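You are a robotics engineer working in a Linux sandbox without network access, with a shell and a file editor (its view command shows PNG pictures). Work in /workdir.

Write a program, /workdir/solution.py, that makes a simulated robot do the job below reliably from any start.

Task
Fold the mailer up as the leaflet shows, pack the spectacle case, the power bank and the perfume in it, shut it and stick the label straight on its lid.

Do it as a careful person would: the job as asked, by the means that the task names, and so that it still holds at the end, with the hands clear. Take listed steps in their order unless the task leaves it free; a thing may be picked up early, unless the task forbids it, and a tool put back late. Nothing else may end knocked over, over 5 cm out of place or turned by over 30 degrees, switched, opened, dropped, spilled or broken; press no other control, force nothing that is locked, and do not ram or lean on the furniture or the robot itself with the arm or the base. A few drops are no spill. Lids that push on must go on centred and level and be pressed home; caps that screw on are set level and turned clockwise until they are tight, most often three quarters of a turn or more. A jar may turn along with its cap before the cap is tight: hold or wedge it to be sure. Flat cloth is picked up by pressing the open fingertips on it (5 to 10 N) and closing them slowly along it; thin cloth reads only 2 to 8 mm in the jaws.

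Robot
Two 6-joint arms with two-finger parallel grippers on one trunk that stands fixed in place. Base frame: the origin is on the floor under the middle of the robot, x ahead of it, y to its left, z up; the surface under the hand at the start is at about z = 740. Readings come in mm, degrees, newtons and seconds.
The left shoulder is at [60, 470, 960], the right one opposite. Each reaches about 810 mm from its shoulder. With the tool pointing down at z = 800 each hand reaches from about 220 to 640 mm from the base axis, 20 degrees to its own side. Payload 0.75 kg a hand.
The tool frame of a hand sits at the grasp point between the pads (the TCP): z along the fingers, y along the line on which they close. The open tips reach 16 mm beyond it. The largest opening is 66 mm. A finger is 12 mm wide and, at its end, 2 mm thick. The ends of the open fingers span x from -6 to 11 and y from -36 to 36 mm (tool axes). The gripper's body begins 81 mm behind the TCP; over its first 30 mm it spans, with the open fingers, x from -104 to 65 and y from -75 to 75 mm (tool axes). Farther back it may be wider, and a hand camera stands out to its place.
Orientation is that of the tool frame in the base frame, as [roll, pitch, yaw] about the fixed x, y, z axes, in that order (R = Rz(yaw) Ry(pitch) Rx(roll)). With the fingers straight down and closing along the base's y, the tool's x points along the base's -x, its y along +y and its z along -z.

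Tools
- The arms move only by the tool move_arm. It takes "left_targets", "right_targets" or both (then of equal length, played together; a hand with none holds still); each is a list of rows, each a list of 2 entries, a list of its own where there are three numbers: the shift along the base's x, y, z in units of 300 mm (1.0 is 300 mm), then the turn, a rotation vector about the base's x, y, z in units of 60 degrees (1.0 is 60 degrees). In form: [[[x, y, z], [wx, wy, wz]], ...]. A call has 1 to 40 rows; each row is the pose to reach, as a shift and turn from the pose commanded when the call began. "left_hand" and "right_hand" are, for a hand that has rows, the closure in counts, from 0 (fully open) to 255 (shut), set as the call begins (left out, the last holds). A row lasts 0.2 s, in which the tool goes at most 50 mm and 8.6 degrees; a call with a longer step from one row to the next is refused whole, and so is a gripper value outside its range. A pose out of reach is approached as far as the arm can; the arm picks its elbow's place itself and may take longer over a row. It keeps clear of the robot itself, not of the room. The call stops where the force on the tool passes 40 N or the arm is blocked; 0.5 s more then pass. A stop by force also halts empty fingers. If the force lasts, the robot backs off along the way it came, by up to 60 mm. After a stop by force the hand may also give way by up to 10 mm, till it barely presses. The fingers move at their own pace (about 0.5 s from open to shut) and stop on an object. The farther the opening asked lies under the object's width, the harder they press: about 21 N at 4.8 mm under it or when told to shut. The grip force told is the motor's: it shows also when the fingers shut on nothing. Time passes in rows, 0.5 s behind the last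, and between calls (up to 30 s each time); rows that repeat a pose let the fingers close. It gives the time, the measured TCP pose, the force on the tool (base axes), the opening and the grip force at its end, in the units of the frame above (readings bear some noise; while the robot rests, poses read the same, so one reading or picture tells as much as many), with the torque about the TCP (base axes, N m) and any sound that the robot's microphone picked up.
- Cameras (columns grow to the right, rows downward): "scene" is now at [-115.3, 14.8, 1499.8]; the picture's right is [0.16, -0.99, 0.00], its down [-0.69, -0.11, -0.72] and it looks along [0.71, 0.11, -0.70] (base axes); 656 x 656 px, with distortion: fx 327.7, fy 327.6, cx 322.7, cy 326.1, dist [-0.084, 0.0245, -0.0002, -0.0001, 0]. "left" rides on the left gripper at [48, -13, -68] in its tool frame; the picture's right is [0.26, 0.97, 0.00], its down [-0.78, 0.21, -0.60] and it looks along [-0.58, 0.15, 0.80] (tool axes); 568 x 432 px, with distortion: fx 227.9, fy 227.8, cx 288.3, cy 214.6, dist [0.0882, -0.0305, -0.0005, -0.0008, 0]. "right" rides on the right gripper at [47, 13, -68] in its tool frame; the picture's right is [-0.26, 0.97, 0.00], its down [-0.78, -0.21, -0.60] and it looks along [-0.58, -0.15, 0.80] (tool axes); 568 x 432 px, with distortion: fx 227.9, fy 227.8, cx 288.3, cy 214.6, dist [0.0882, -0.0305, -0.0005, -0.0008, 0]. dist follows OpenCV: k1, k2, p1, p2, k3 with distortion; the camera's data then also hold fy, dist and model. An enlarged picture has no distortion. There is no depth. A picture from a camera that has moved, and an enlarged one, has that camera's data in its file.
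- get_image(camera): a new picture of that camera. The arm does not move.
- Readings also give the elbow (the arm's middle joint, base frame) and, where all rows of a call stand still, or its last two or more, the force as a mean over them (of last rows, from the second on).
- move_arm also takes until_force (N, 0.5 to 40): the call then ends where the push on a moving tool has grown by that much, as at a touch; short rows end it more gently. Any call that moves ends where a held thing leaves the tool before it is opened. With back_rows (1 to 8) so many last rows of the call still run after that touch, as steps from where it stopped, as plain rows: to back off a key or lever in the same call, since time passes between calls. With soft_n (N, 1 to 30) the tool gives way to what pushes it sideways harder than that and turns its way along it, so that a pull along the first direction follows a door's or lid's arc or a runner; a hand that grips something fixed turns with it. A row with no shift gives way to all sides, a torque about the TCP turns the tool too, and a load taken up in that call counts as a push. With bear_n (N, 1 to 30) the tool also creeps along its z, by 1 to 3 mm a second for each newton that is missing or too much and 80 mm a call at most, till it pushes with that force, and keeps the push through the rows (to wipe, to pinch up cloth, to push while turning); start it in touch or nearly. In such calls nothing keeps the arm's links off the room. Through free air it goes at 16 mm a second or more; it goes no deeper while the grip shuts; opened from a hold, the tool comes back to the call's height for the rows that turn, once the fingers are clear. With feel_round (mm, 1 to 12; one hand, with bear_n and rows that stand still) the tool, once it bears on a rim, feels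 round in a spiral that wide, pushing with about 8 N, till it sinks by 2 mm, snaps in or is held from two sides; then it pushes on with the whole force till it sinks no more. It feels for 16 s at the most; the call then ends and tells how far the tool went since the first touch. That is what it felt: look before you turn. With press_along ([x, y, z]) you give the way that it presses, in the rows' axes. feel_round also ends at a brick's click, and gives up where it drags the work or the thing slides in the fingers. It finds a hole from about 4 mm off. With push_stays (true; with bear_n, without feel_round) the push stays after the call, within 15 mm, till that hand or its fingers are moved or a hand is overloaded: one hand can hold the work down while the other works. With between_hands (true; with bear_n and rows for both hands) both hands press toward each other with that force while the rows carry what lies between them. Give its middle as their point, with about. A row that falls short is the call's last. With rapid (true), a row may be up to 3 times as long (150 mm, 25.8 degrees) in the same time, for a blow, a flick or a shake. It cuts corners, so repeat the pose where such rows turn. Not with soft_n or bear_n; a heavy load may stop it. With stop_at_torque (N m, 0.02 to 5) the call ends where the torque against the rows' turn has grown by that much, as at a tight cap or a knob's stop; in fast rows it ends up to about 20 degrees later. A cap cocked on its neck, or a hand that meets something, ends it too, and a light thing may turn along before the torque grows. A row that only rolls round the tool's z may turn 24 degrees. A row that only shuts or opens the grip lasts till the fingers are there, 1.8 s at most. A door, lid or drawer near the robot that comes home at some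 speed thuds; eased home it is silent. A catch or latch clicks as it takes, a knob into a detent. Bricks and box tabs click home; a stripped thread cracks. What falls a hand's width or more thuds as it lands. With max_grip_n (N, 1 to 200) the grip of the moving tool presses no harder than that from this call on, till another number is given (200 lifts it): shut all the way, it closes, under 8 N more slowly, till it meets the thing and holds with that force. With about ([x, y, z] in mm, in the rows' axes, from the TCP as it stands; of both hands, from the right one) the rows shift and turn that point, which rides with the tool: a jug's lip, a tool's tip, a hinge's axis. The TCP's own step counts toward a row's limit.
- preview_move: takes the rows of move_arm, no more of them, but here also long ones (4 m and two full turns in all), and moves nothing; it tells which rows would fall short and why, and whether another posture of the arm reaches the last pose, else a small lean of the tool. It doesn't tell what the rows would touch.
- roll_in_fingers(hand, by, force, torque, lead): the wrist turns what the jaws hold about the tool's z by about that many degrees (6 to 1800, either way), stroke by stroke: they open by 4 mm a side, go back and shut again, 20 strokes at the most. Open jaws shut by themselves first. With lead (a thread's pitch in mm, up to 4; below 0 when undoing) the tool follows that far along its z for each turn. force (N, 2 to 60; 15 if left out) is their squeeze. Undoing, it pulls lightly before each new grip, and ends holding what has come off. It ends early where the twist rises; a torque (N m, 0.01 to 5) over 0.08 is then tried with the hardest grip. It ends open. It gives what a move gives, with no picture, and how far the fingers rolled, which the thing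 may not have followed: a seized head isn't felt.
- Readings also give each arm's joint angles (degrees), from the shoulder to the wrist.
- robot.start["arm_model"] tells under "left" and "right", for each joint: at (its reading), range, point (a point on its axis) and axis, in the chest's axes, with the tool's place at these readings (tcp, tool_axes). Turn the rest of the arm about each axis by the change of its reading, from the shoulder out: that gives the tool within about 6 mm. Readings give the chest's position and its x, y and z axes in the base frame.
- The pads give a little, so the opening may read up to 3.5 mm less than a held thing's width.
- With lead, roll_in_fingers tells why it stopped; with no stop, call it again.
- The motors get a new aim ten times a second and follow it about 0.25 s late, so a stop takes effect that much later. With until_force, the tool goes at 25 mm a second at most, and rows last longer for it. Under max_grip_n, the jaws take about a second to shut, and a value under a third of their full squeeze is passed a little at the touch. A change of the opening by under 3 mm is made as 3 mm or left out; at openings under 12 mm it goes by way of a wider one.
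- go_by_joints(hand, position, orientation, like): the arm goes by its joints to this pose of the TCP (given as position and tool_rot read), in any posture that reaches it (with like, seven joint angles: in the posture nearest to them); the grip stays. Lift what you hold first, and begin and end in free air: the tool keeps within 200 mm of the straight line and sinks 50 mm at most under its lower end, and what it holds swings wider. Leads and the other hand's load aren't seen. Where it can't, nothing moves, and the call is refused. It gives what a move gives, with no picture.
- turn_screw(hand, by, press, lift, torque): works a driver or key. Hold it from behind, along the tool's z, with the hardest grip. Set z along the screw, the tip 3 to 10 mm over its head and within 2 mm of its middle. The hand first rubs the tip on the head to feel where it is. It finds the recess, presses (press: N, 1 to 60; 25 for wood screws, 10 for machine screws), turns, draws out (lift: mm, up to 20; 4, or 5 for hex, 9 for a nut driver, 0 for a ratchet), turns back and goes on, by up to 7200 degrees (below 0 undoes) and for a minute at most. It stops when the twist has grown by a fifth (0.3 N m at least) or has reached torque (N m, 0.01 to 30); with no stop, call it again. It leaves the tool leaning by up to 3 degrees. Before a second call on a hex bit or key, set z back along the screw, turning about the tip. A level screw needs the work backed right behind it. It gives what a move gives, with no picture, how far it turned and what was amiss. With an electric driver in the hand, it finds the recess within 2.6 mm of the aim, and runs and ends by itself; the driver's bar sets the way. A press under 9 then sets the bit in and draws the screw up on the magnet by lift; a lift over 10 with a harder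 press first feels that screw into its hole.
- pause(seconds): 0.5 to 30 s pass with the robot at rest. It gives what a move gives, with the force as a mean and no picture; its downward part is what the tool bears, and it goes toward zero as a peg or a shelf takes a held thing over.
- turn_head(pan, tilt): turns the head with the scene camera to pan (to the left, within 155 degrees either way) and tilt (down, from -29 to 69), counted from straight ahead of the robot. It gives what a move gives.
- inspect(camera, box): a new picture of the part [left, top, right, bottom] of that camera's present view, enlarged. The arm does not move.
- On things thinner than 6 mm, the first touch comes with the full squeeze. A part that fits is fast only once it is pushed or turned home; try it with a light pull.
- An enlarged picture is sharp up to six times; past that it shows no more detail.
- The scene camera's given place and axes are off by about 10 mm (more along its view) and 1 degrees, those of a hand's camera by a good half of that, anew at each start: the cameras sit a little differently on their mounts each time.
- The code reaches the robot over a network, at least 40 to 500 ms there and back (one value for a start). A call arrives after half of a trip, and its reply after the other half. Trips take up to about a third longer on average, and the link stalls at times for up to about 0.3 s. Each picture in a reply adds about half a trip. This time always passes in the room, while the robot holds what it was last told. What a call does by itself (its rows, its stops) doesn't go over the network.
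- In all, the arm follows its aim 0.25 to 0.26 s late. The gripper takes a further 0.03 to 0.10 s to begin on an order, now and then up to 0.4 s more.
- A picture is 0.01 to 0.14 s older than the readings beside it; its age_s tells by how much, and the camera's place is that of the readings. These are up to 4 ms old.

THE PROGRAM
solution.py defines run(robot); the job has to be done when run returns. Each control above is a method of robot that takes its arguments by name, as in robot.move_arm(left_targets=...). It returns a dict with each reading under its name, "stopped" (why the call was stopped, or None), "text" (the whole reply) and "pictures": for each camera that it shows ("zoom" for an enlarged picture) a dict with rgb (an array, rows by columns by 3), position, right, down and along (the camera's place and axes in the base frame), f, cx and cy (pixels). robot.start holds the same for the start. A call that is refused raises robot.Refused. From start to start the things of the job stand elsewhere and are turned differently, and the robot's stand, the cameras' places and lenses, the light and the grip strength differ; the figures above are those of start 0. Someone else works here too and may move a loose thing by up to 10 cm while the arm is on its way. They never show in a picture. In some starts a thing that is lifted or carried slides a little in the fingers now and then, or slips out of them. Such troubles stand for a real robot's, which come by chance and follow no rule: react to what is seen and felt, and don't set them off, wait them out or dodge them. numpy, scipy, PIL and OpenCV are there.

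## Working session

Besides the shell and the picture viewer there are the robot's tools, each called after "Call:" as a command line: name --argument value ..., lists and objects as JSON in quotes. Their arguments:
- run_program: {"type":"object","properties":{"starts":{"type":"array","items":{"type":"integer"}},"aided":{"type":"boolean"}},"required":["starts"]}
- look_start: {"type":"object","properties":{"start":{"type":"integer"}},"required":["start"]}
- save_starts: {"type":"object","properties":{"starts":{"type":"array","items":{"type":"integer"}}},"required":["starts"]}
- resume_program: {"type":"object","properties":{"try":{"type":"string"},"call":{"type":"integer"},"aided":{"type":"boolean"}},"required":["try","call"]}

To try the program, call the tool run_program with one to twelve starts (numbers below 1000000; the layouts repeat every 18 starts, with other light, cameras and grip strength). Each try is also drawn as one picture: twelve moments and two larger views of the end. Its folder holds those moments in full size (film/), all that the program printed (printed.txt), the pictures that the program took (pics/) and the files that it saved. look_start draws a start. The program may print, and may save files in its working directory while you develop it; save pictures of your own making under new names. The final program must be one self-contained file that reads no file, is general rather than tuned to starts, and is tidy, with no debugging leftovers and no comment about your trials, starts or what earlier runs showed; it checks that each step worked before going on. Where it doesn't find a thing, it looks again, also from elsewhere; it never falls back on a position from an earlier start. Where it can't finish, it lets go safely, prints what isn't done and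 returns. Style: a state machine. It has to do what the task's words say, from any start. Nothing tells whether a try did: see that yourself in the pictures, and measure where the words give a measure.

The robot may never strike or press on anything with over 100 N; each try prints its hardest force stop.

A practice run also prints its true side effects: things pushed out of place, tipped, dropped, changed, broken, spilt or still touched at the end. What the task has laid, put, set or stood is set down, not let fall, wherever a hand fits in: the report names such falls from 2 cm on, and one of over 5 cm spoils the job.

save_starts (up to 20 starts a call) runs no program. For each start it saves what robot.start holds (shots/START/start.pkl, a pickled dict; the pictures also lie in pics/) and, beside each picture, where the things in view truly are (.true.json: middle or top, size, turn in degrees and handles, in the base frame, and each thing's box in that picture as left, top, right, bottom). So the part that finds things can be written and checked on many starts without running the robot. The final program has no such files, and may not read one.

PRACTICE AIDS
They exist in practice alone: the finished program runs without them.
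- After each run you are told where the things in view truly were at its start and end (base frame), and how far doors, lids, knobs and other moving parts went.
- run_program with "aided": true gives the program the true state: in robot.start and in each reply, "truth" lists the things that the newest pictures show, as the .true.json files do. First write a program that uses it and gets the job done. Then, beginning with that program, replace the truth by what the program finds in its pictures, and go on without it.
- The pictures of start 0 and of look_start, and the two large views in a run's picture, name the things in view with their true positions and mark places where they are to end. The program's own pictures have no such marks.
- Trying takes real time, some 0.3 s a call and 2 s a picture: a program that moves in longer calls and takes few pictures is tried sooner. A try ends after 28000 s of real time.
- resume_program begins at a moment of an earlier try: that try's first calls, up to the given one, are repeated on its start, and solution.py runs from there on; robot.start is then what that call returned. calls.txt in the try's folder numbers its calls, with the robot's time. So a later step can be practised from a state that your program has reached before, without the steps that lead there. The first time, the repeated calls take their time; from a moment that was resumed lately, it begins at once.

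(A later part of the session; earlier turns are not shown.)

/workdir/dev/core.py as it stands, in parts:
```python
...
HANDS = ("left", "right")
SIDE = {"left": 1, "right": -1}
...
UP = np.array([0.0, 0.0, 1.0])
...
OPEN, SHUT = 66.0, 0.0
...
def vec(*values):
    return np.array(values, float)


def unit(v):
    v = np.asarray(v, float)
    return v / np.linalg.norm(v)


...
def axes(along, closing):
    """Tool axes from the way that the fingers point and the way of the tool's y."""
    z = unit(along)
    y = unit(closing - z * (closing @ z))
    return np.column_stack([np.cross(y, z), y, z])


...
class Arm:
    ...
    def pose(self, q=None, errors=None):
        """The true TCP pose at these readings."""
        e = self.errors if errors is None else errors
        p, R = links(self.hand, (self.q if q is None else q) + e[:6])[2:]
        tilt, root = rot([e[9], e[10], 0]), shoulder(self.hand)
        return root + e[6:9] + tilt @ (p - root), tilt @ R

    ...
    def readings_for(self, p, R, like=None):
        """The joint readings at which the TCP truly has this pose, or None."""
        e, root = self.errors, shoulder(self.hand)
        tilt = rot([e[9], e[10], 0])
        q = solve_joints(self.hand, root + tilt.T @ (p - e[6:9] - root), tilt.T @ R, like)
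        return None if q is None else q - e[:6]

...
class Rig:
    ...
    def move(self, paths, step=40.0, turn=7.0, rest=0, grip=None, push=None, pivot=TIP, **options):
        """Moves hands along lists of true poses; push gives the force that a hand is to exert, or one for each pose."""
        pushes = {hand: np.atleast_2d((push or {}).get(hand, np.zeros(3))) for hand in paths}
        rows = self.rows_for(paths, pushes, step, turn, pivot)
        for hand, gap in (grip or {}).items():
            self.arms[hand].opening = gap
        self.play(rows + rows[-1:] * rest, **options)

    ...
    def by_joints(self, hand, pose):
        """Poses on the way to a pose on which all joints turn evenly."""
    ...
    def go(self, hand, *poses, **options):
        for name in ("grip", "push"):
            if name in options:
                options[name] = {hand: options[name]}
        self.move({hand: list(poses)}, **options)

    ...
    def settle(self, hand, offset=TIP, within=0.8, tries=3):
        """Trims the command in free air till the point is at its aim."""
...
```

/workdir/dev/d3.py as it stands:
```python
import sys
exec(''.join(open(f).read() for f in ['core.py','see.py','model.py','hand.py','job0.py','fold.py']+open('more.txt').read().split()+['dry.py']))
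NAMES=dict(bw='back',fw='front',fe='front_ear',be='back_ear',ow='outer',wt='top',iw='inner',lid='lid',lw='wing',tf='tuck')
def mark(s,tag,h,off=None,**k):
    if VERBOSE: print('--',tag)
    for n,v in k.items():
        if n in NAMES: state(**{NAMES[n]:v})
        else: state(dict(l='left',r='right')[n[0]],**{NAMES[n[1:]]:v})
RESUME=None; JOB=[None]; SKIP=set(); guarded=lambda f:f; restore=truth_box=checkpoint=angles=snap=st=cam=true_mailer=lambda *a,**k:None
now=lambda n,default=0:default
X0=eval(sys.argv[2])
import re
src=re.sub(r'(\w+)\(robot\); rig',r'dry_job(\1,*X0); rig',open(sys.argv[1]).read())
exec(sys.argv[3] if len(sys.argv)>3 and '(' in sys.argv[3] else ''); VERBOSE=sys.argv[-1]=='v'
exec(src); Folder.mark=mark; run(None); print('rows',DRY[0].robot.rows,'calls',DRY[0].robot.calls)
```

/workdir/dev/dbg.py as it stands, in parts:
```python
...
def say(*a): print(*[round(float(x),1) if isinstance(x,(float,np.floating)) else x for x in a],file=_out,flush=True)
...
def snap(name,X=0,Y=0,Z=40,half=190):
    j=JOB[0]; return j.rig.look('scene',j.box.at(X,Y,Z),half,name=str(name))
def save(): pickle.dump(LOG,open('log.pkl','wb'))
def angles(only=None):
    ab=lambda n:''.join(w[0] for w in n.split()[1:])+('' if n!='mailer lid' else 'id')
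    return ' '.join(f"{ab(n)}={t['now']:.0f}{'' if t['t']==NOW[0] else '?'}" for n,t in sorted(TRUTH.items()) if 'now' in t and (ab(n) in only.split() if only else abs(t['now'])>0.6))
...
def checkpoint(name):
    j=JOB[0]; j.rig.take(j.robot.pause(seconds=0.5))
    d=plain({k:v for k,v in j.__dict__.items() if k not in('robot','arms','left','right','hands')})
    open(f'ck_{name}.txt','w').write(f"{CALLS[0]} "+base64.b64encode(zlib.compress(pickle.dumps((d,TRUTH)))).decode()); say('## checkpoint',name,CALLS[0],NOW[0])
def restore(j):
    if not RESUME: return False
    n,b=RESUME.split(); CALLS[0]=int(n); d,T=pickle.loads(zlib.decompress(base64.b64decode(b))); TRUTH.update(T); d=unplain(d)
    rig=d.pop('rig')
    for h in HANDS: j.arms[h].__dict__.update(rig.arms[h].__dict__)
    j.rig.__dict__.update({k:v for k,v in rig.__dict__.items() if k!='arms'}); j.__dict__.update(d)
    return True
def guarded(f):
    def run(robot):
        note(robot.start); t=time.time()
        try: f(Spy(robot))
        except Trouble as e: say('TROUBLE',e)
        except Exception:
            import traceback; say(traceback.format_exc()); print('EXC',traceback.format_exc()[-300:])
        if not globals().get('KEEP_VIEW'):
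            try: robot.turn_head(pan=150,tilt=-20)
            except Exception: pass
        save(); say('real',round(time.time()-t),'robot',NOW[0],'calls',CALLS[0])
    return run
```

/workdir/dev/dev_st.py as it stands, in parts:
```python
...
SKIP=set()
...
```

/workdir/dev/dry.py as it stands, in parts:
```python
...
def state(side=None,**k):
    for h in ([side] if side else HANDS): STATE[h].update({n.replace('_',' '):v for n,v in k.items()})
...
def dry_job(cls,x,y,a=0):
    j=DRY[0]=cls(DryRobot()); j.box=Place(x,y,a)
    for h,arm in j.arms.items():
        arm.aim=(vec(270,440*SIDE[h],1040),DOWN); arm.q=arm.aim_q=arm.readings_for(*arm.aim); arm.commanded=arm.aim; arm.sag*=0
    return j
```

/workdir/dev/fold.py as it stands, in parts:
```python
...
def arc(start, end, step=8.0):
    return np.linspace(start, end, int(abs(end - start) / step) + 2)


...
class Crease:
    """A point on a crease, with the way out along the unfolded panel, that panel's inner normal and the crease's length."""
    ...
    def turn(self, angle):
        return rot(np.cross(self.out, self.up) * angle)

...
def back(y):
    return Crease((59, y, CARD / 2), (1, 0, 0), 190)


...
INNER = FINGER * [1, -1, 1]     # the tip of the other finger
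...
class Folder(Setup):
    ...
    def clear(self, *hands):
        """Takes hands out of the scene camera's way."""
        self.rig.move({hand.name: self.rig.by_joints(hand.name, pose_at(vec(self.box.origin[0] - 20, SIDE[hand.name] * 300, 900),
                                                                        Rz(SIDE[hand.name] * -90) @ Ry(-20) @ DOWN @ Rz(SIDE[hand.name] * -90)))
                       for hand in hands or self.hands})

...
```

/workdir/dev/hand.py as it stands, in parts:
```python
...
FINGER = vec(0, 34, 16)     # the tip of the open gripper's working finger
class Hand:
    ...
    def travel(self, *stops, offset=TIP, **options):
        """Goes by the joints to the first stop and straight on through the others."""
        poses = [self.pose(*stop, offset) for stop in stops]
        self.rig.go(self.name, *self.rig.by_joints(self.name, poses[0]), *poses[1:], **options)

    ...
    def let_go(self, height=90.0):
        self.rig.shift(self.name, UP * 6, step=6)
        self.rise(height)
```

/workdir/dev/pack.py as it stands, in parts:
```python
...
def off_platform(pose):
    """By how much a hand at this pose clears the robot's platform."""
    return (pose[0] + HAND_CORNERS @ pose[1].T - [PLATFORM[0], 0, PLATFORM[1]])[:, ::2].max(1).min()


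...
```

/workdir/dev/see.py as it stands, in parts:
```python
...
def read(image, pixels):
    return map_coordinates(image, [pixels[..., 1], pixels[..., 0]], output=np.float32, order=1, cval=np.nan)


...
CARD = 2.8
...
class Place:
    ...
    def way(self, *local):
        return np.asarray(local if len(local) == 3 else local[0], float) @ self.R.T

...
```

View /workdir/pics/v.png

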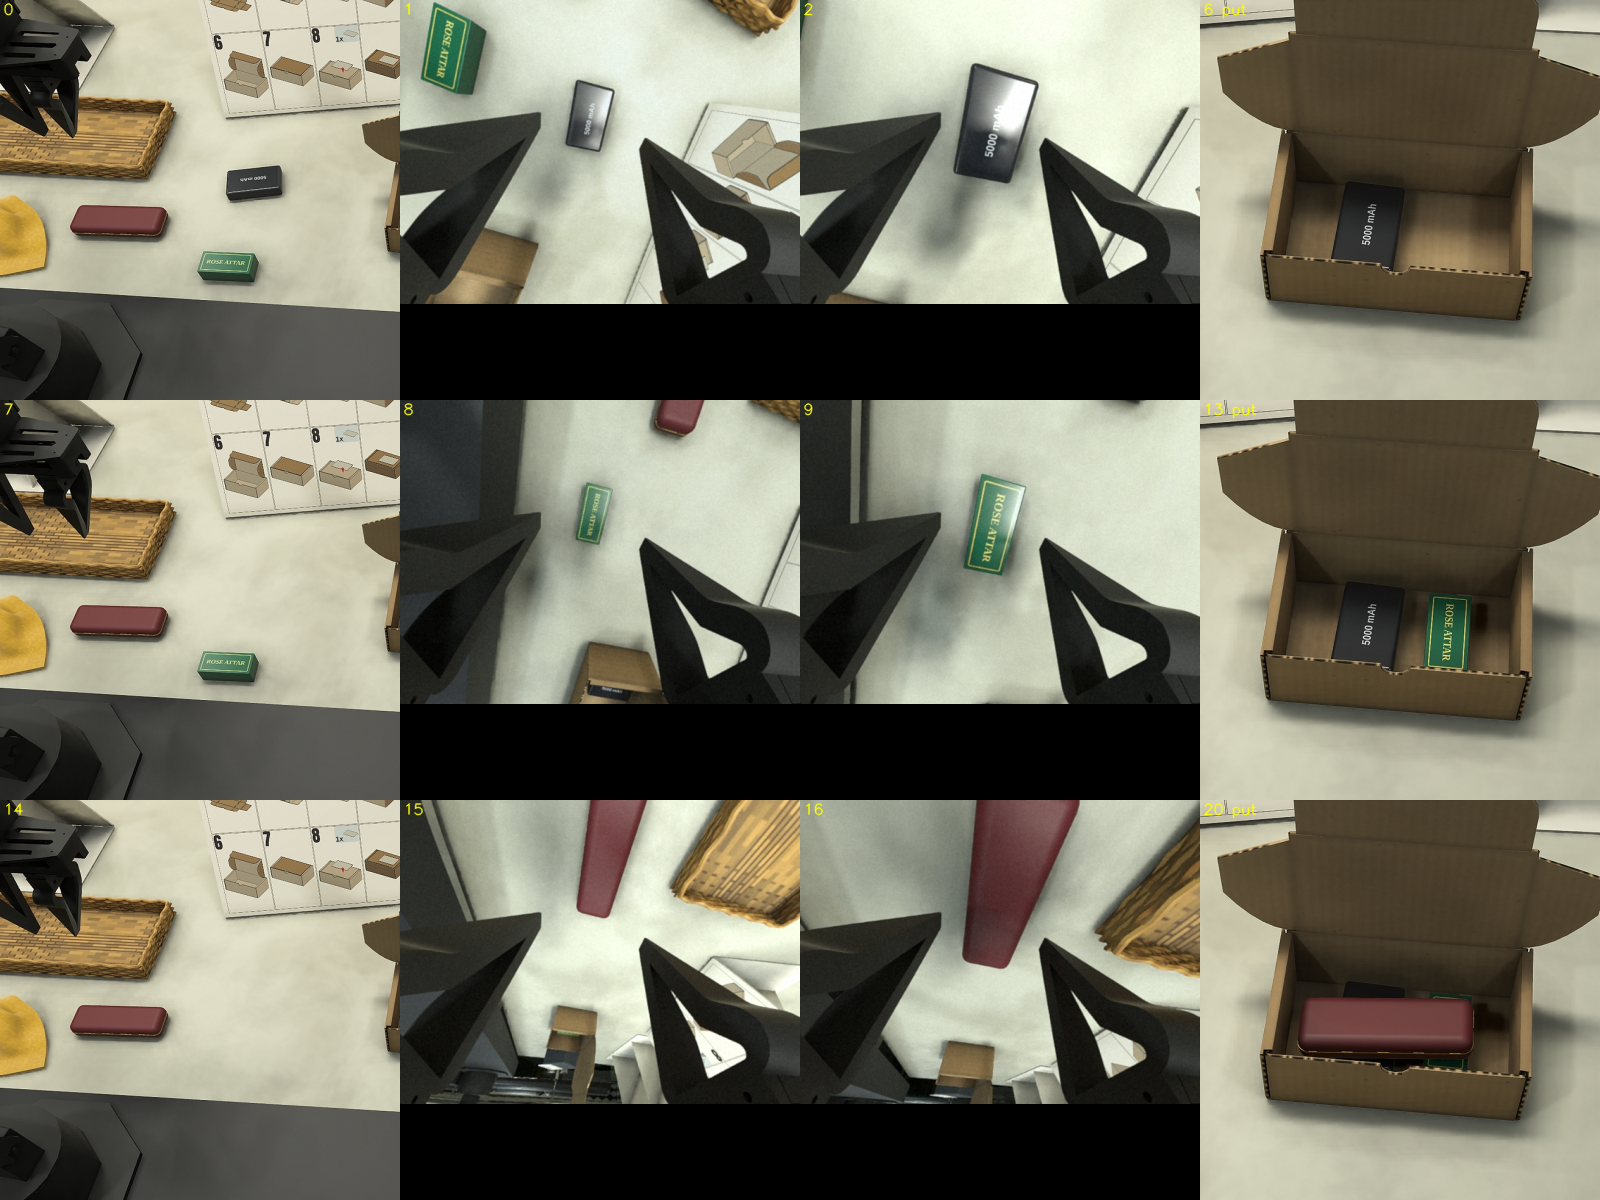

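```bash
cd /workdir/dev
python3 - <<'E'
s=open('dbg.py').read()
a=s.index("        if not globals().get('KEEP_VIEW')"); b=s.index("        save(); say('real'")
open('dbg.py','w').write(s[:a]+s[b:])
E
cat > shut.py <<'E'


# ---------------------------------------------------------------- shutting

RIM = 64.4      # the height of the lid's crease


def lid(y=0.0):
    return Crease((60, y, RIM), UP, 173, up=(-1, 0, 0))


def tuck(lid_angle, y=0.0):
    return Crease(lid(y).point(lid_angle, 116), lid().turn(lid_angle) @ UP, 164, up=lid().turn(lid_angle) @ lid().up)


class Shutter(Packer):
    """Folds the lid's flaps and shuts it."""

    def fold_tuck(self, hand, rest):
        """Pinches the tuck and turns it forward about its crease, while the lid leans back."""
        def stop(t, back=0.0):
            crease = tuck(rest - t / 5, 15)
            R = crease.turn(t + min(6, t / 3)) @ axes(vec(0, -0.6, 0) - crease.out, crease.up)
            return crease.point(t, 33) - R[:, 2] * back, R

        hand.travel(stop(0, 70), stop(0), grip=44)
        hand.settle()
        self.rig.grip(hand.name, SHUT)
        self.mark('pinched', hand)
        hand.go(*map(stop, arc(0, 108)), step=10, rest=1)
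        self.mark('folded', hand)
        hand.go(*map(stop, arc(108, 60)), step=14)
        hand.go(stop(60), grip=34, rest=1)
        hand.go(stop(60, 70))
        self.mark('tuck', hand, tf=55)

    def lead_wings(self, rest):
        """Leads both wings round by their edges and lowers the lid till the side walls hold them."""
        R = axes(vec(1, -1, -0.66), vec(1, 1, 0))

        def both(*points, inward=0.0, **options):
            self.rig.move({hand.name: [hand.pose(point, R, FINGER) for point in points] for hand in self.hands},
                          push={hand.name: self.box.way(0, -inward * SIDE[hand.name], 0) for hand in self.hands}, **options)

        def at(lid_angle, out, ahead):
            return lid(86.5 + out).point(lid_angle, 72, -ahead)

        start = at(rest, 44, -24)
        self.rig.move({hand.name: self.rig.by_joints(hand.name, hand.pose(start - R[:, 2] * 80, R, FINGER)) for hand in self.hands},
                      grip=dict.fromkeys(HANDS, OPEN))
        both(start)
        for hand in self.hands:
            hand.settle(FINGER)
        self.mark('behind', self.left, FINGER)
        for point, inward in ((at(rest, 44, -12), 0), (at(rest + 8, 39, 12), 1), (at(rest / 2 + 13, 26, 30), 1.5), (at(15, 11, 38), 2),
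                              (at(16, -4, 39), 2), (at(30, -4, 39), 2), (at(40, -4, 39), 2), (at(48, -4, 39), 2)):
            both(point, step=7, inward=inward)
            self.mark('wings', self.left, FINGER)
        both(at(48, 25, 39) + UP * 8, at(48, 25, 39) - R[:, 2] * 70 + vec(0, 40, 0), step=20)
        self.mark('caught', self.left, FINGER, lid=45)

    def tuck_in(self, hand):
        """Straddles the tuck's crease, steers the tuck behind the front wall and presses the lid down."""
        def straddle(lid_angle, angle):
            on_tuck, on_lid = tuck(lid_angle, 15).point(angle, 35, CARD / 2), lid(15).point(lid_angle, 81, CARD / 2)
            return ((on_tuck + on_lid) / 2, tool(on_lid - on_tuck)), np.linalg.norm(on_lid - on_tuck)

        def tool(across):
            return axes(np.cross(vec(0, 1, 0), unit(across)) - vec(0, 0.5, 0), -across)

        (point, R), _ = straddle(44, 55)
        hand.travel((point + UP * 70, R), (point + UP * 12, R), grip=OPEN)
        hand.settle()
        for lid_angle, angle in ((46, 62), (48, 85), (50, 102), (53, 116), (60, 119), (67, 113)):
            stop, gap = straddle(lid_angle, angle)
            hand.go(stop, grip=min(OPEN, gap), step=6, turn=5, rest=1, push=-2 * UP)
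            self.mark('tucking', hand)
        R = tool(vec(1, 0, 0))
        for lid_angle in (70, 80, 87, 91):
            hand.go((lid(15).point(lid_angle, 81, CARD / 2), R), offset=INNER, grip=OPEN, step=6, push=-3 * UP)
            self.mark('down', hand, INNER)
        hand.let_go(130)
        self.mark('shut', hand)
E
echo goods.py pack.py shut.py > more.txt
cat > e30.py <<'E'
def dry(*a,**k):
    if 'state' in globals(): state(*a,**k)
@guarded
def run(robot):
    j=JOB[0]=Shutter(robot); rig=j.rig; L,R=j.hands; restore(j); j.stage=getattr(j,'stage2',0); SKIP.clear()
    def ck(n): j.stage+=1; j.stage2=j.stage; checkpoint(n)
    if j.stage==0: j.fold_tuck(L,5); snap('tuck',0,0,80,200); ck('l')
    if j.stage==1: j.lead_wings(now('lid',0)); ck('m')
    if j.stage==2: j.tuck_in(L); j.clear(); snap('shut',0,0,60,150); say(angles()); ck('n')
E
python3 d3.py e30.py 380,15,0 "state(back=89,front=90,lid=3,front_ear=90,back_ear=90,outer=90,top=90,inner=90)" v | grep -v '^--' | cut -c1-170
```

```text
fold_tuck:1318 l n=22 [ 47.  15. 213.] [ 43.  27.  76.  23.  55. 122.] 
fold_tuck:1320 l n=1 [ 47.  15. 213.] [ 43.  27.  76.  23.  55. 122.] Traceback (most recent call last):
  File "/workdir/dev/d3.py", line 15, in <module>
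    exec(src); Folder.mark=mark; run(None); print('rows',DRY[0].robot.rows,'calls',DRY[0].robot.calls)
                                 ~~~^^^^^^
  File "<string>", line 7, in run
  File "<string>", line 1322, in fold_tuck
  File "<string>", line 674, in go
  File "<string>", line 1423, in dry_move
  File "<string>", line 285, in move
  File "<string>", line 1420, in dry_rows
  File "<string>", line 277, in rows_for
  File "<string>", line 189, in row_after
Trouble: the left hand does not reach
```

```bash
cd /workdir/dev; cat > t23.py <<'E'
exec(''.join(open(f).read() for f in ['core.py','see.py','model.py','hand.py','job0.py','fold.py','goods.py','pack.py','shut.py','dry.py']))
j=dry_job(Shutter,380,15,0); h=j.left; a=h.arm
for side in (1,-1):
  for sl in (0,0.3,0.6,1.0,1.5):
    Q=[]; q=None; plat=[]
    for t in arc(0,108,9):
        c=tuck(5-t/5,15); R=c.turn(t+min(6,t/3))@axes(vec(0,-sl,0)-c.out,c.up*side); P=h.pose(c.point(t,33),R)
        q=a.readings_for(*P,q); Q.append(q); plat.append(off_platform(P))
    Q=np.array(Q); print(side,sl,Q[0],Q[-1],'minq5',np.abs(Q[:,4]).min().round(),'step',np.abs(np.diff(Q,axis=0)).max().round(),'plat',round(min(plat)))
E
python3 t23.py
```

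```text
1 0 [ 52.  50.  29.  -4.  98. 141.] [  69.   50.   88. -110.   82. -130.] minq5 58.0 step 351.0 plat 34
1 0.3 [ 47.  33.  60.   8.  71. 135.] [  65.   43.  103. -130.   75. -118.] minq5 35.0 step 345.0 plat 33
1 0.6 [ 43.  27.  76.  23.  55. 122.] [ 59.  40. 111.  30. -71.  72.] minq5 14.0 step 145.0 plat 43
1 1.0 [ 39.  24.  87.  46.  45. 100.] [ 51.  38. 115.   7. -68.  82.] minq5 8.0 step 166.0 plat 65
1 1.5 [36. 24. 94. 69. 44. 78.] [ 45.  37. 115. 167.  67. -90.] minq5 25.0 step 20.0 plat 90
-1 0 [ 52.  50.  29.  -4.  98. -39.] [  69.   50.   88. -110.   82.   50.] minq5 58.0 step 18.0 plat 34
-1 0.3 [ 47.  33.  60.   8.  71. -45.] [  65.   43.  103. -130.   75.   62.] minq5 35.0 step 17.0 plat 33
-1 0.6 [ 43.  27.  76.  23.  55. -58.] [  59.   40.  111. -150.   71.   72.] minq5 14.0 step 38.0 plat 43
-1 1.0 [ 39.  24.  87.  46.  45. -80.] [ 51.  38. 115.   7. -68. -98.] minq5 8.0 step 129.0 plat 65
-1 1.5 [  36.   24.   94.   69.   44. -102.] [ 45.  37. 115. 167.  67.  90.] minq5 25.0 step 340.0 plat 81
```

```bash
cd /workdir/dev; ls; wc -l *.py | tail -80
```

```text
b.sh
cal.pkl
core.py
d1.py
d2.py
d3.py
dbg.py
dev_st.py
dry.py
e1.py
e10.py
e11.py
e12.py
e13.py
e14.py
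e15.py
e16.py
e17.py
e18.py
e19.py
e2.py
e20.py
e21.py
e22.py
e23.py
e24.py
e25.py
e26.py
e27.py
e28.py
e29.py
e3.py
e30.py
e4.py
e5.py
e6.py
e7.py
e8.py
e9.py
fold.py
fold_v1.py
goods.py
hand.py
job0.py
lib0.py
mk.sh
model.py
more.txt
o.sh
opt.py
pack.py
s.sh
see.py
shut.py
t1.py
t10.py
t11.py
t12.py
t13.py
t14.py
t15.py
t16.py
t17.py
t18.py
t19.py
t2.py
t20.py
t21.py
t22.py
t23.py
t3.py
t4.py
t5.py
t6.py
t7.py
t8.py
t9.py
v.py
vis0.py
   377 core.py
     7 d1.py
    25 d2.py
    15 d3.py
    71 dbg.py
    21 dev_st.py
    82 dry.py
    20 e1.py
    29 e10.py
    28 e11.py
    26 e12.py
    21 e13.py
    37 e14.py
    17 e15.py
     8 e16.py
    12 e17.py
    17 e18.py
    21 e19.py
    23 e2.py
     6 e20.py
     8 e21.py
     9 e22.py
    22 e23.py
    17 e24.py
    27 e25.py
    15 e26.py
     8 e27.py
    19 e28.py
    11 e29.py
    31 e3.py
     9 e30.py
    31 e4.py
    27 e5.py
    27 e6.py
    18 e7.py
    23 e8.py
    19 e9.py
   344 fold.py
   163 fold_v1.py
    90 goods.py
    54 hand.py
    69 job0.py
   113 lib0.py
    31 model.py
    39 opt.py
    92 pack.py
   235 see.py
    83 shut.py
    34 t1.py
     7 t10.py
    11 t11.py
     7 t12.py
    14 t13.py
    14 t14.py
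    10 t15.py
    22 t16.py
    19 t17.py
    19 t18.py
    11 t19.py
    15 t2.py
    13 t20.py
    15 t21.py
    23 t22.py
     9 t23.py
     7 t3.py
    31 t4.py
    27 t5.py
    23 t6.py
    38 t7.py
    33 t8.py
    31 t9.py
    23 v.py
    41 vis0.py
  2994 total
```

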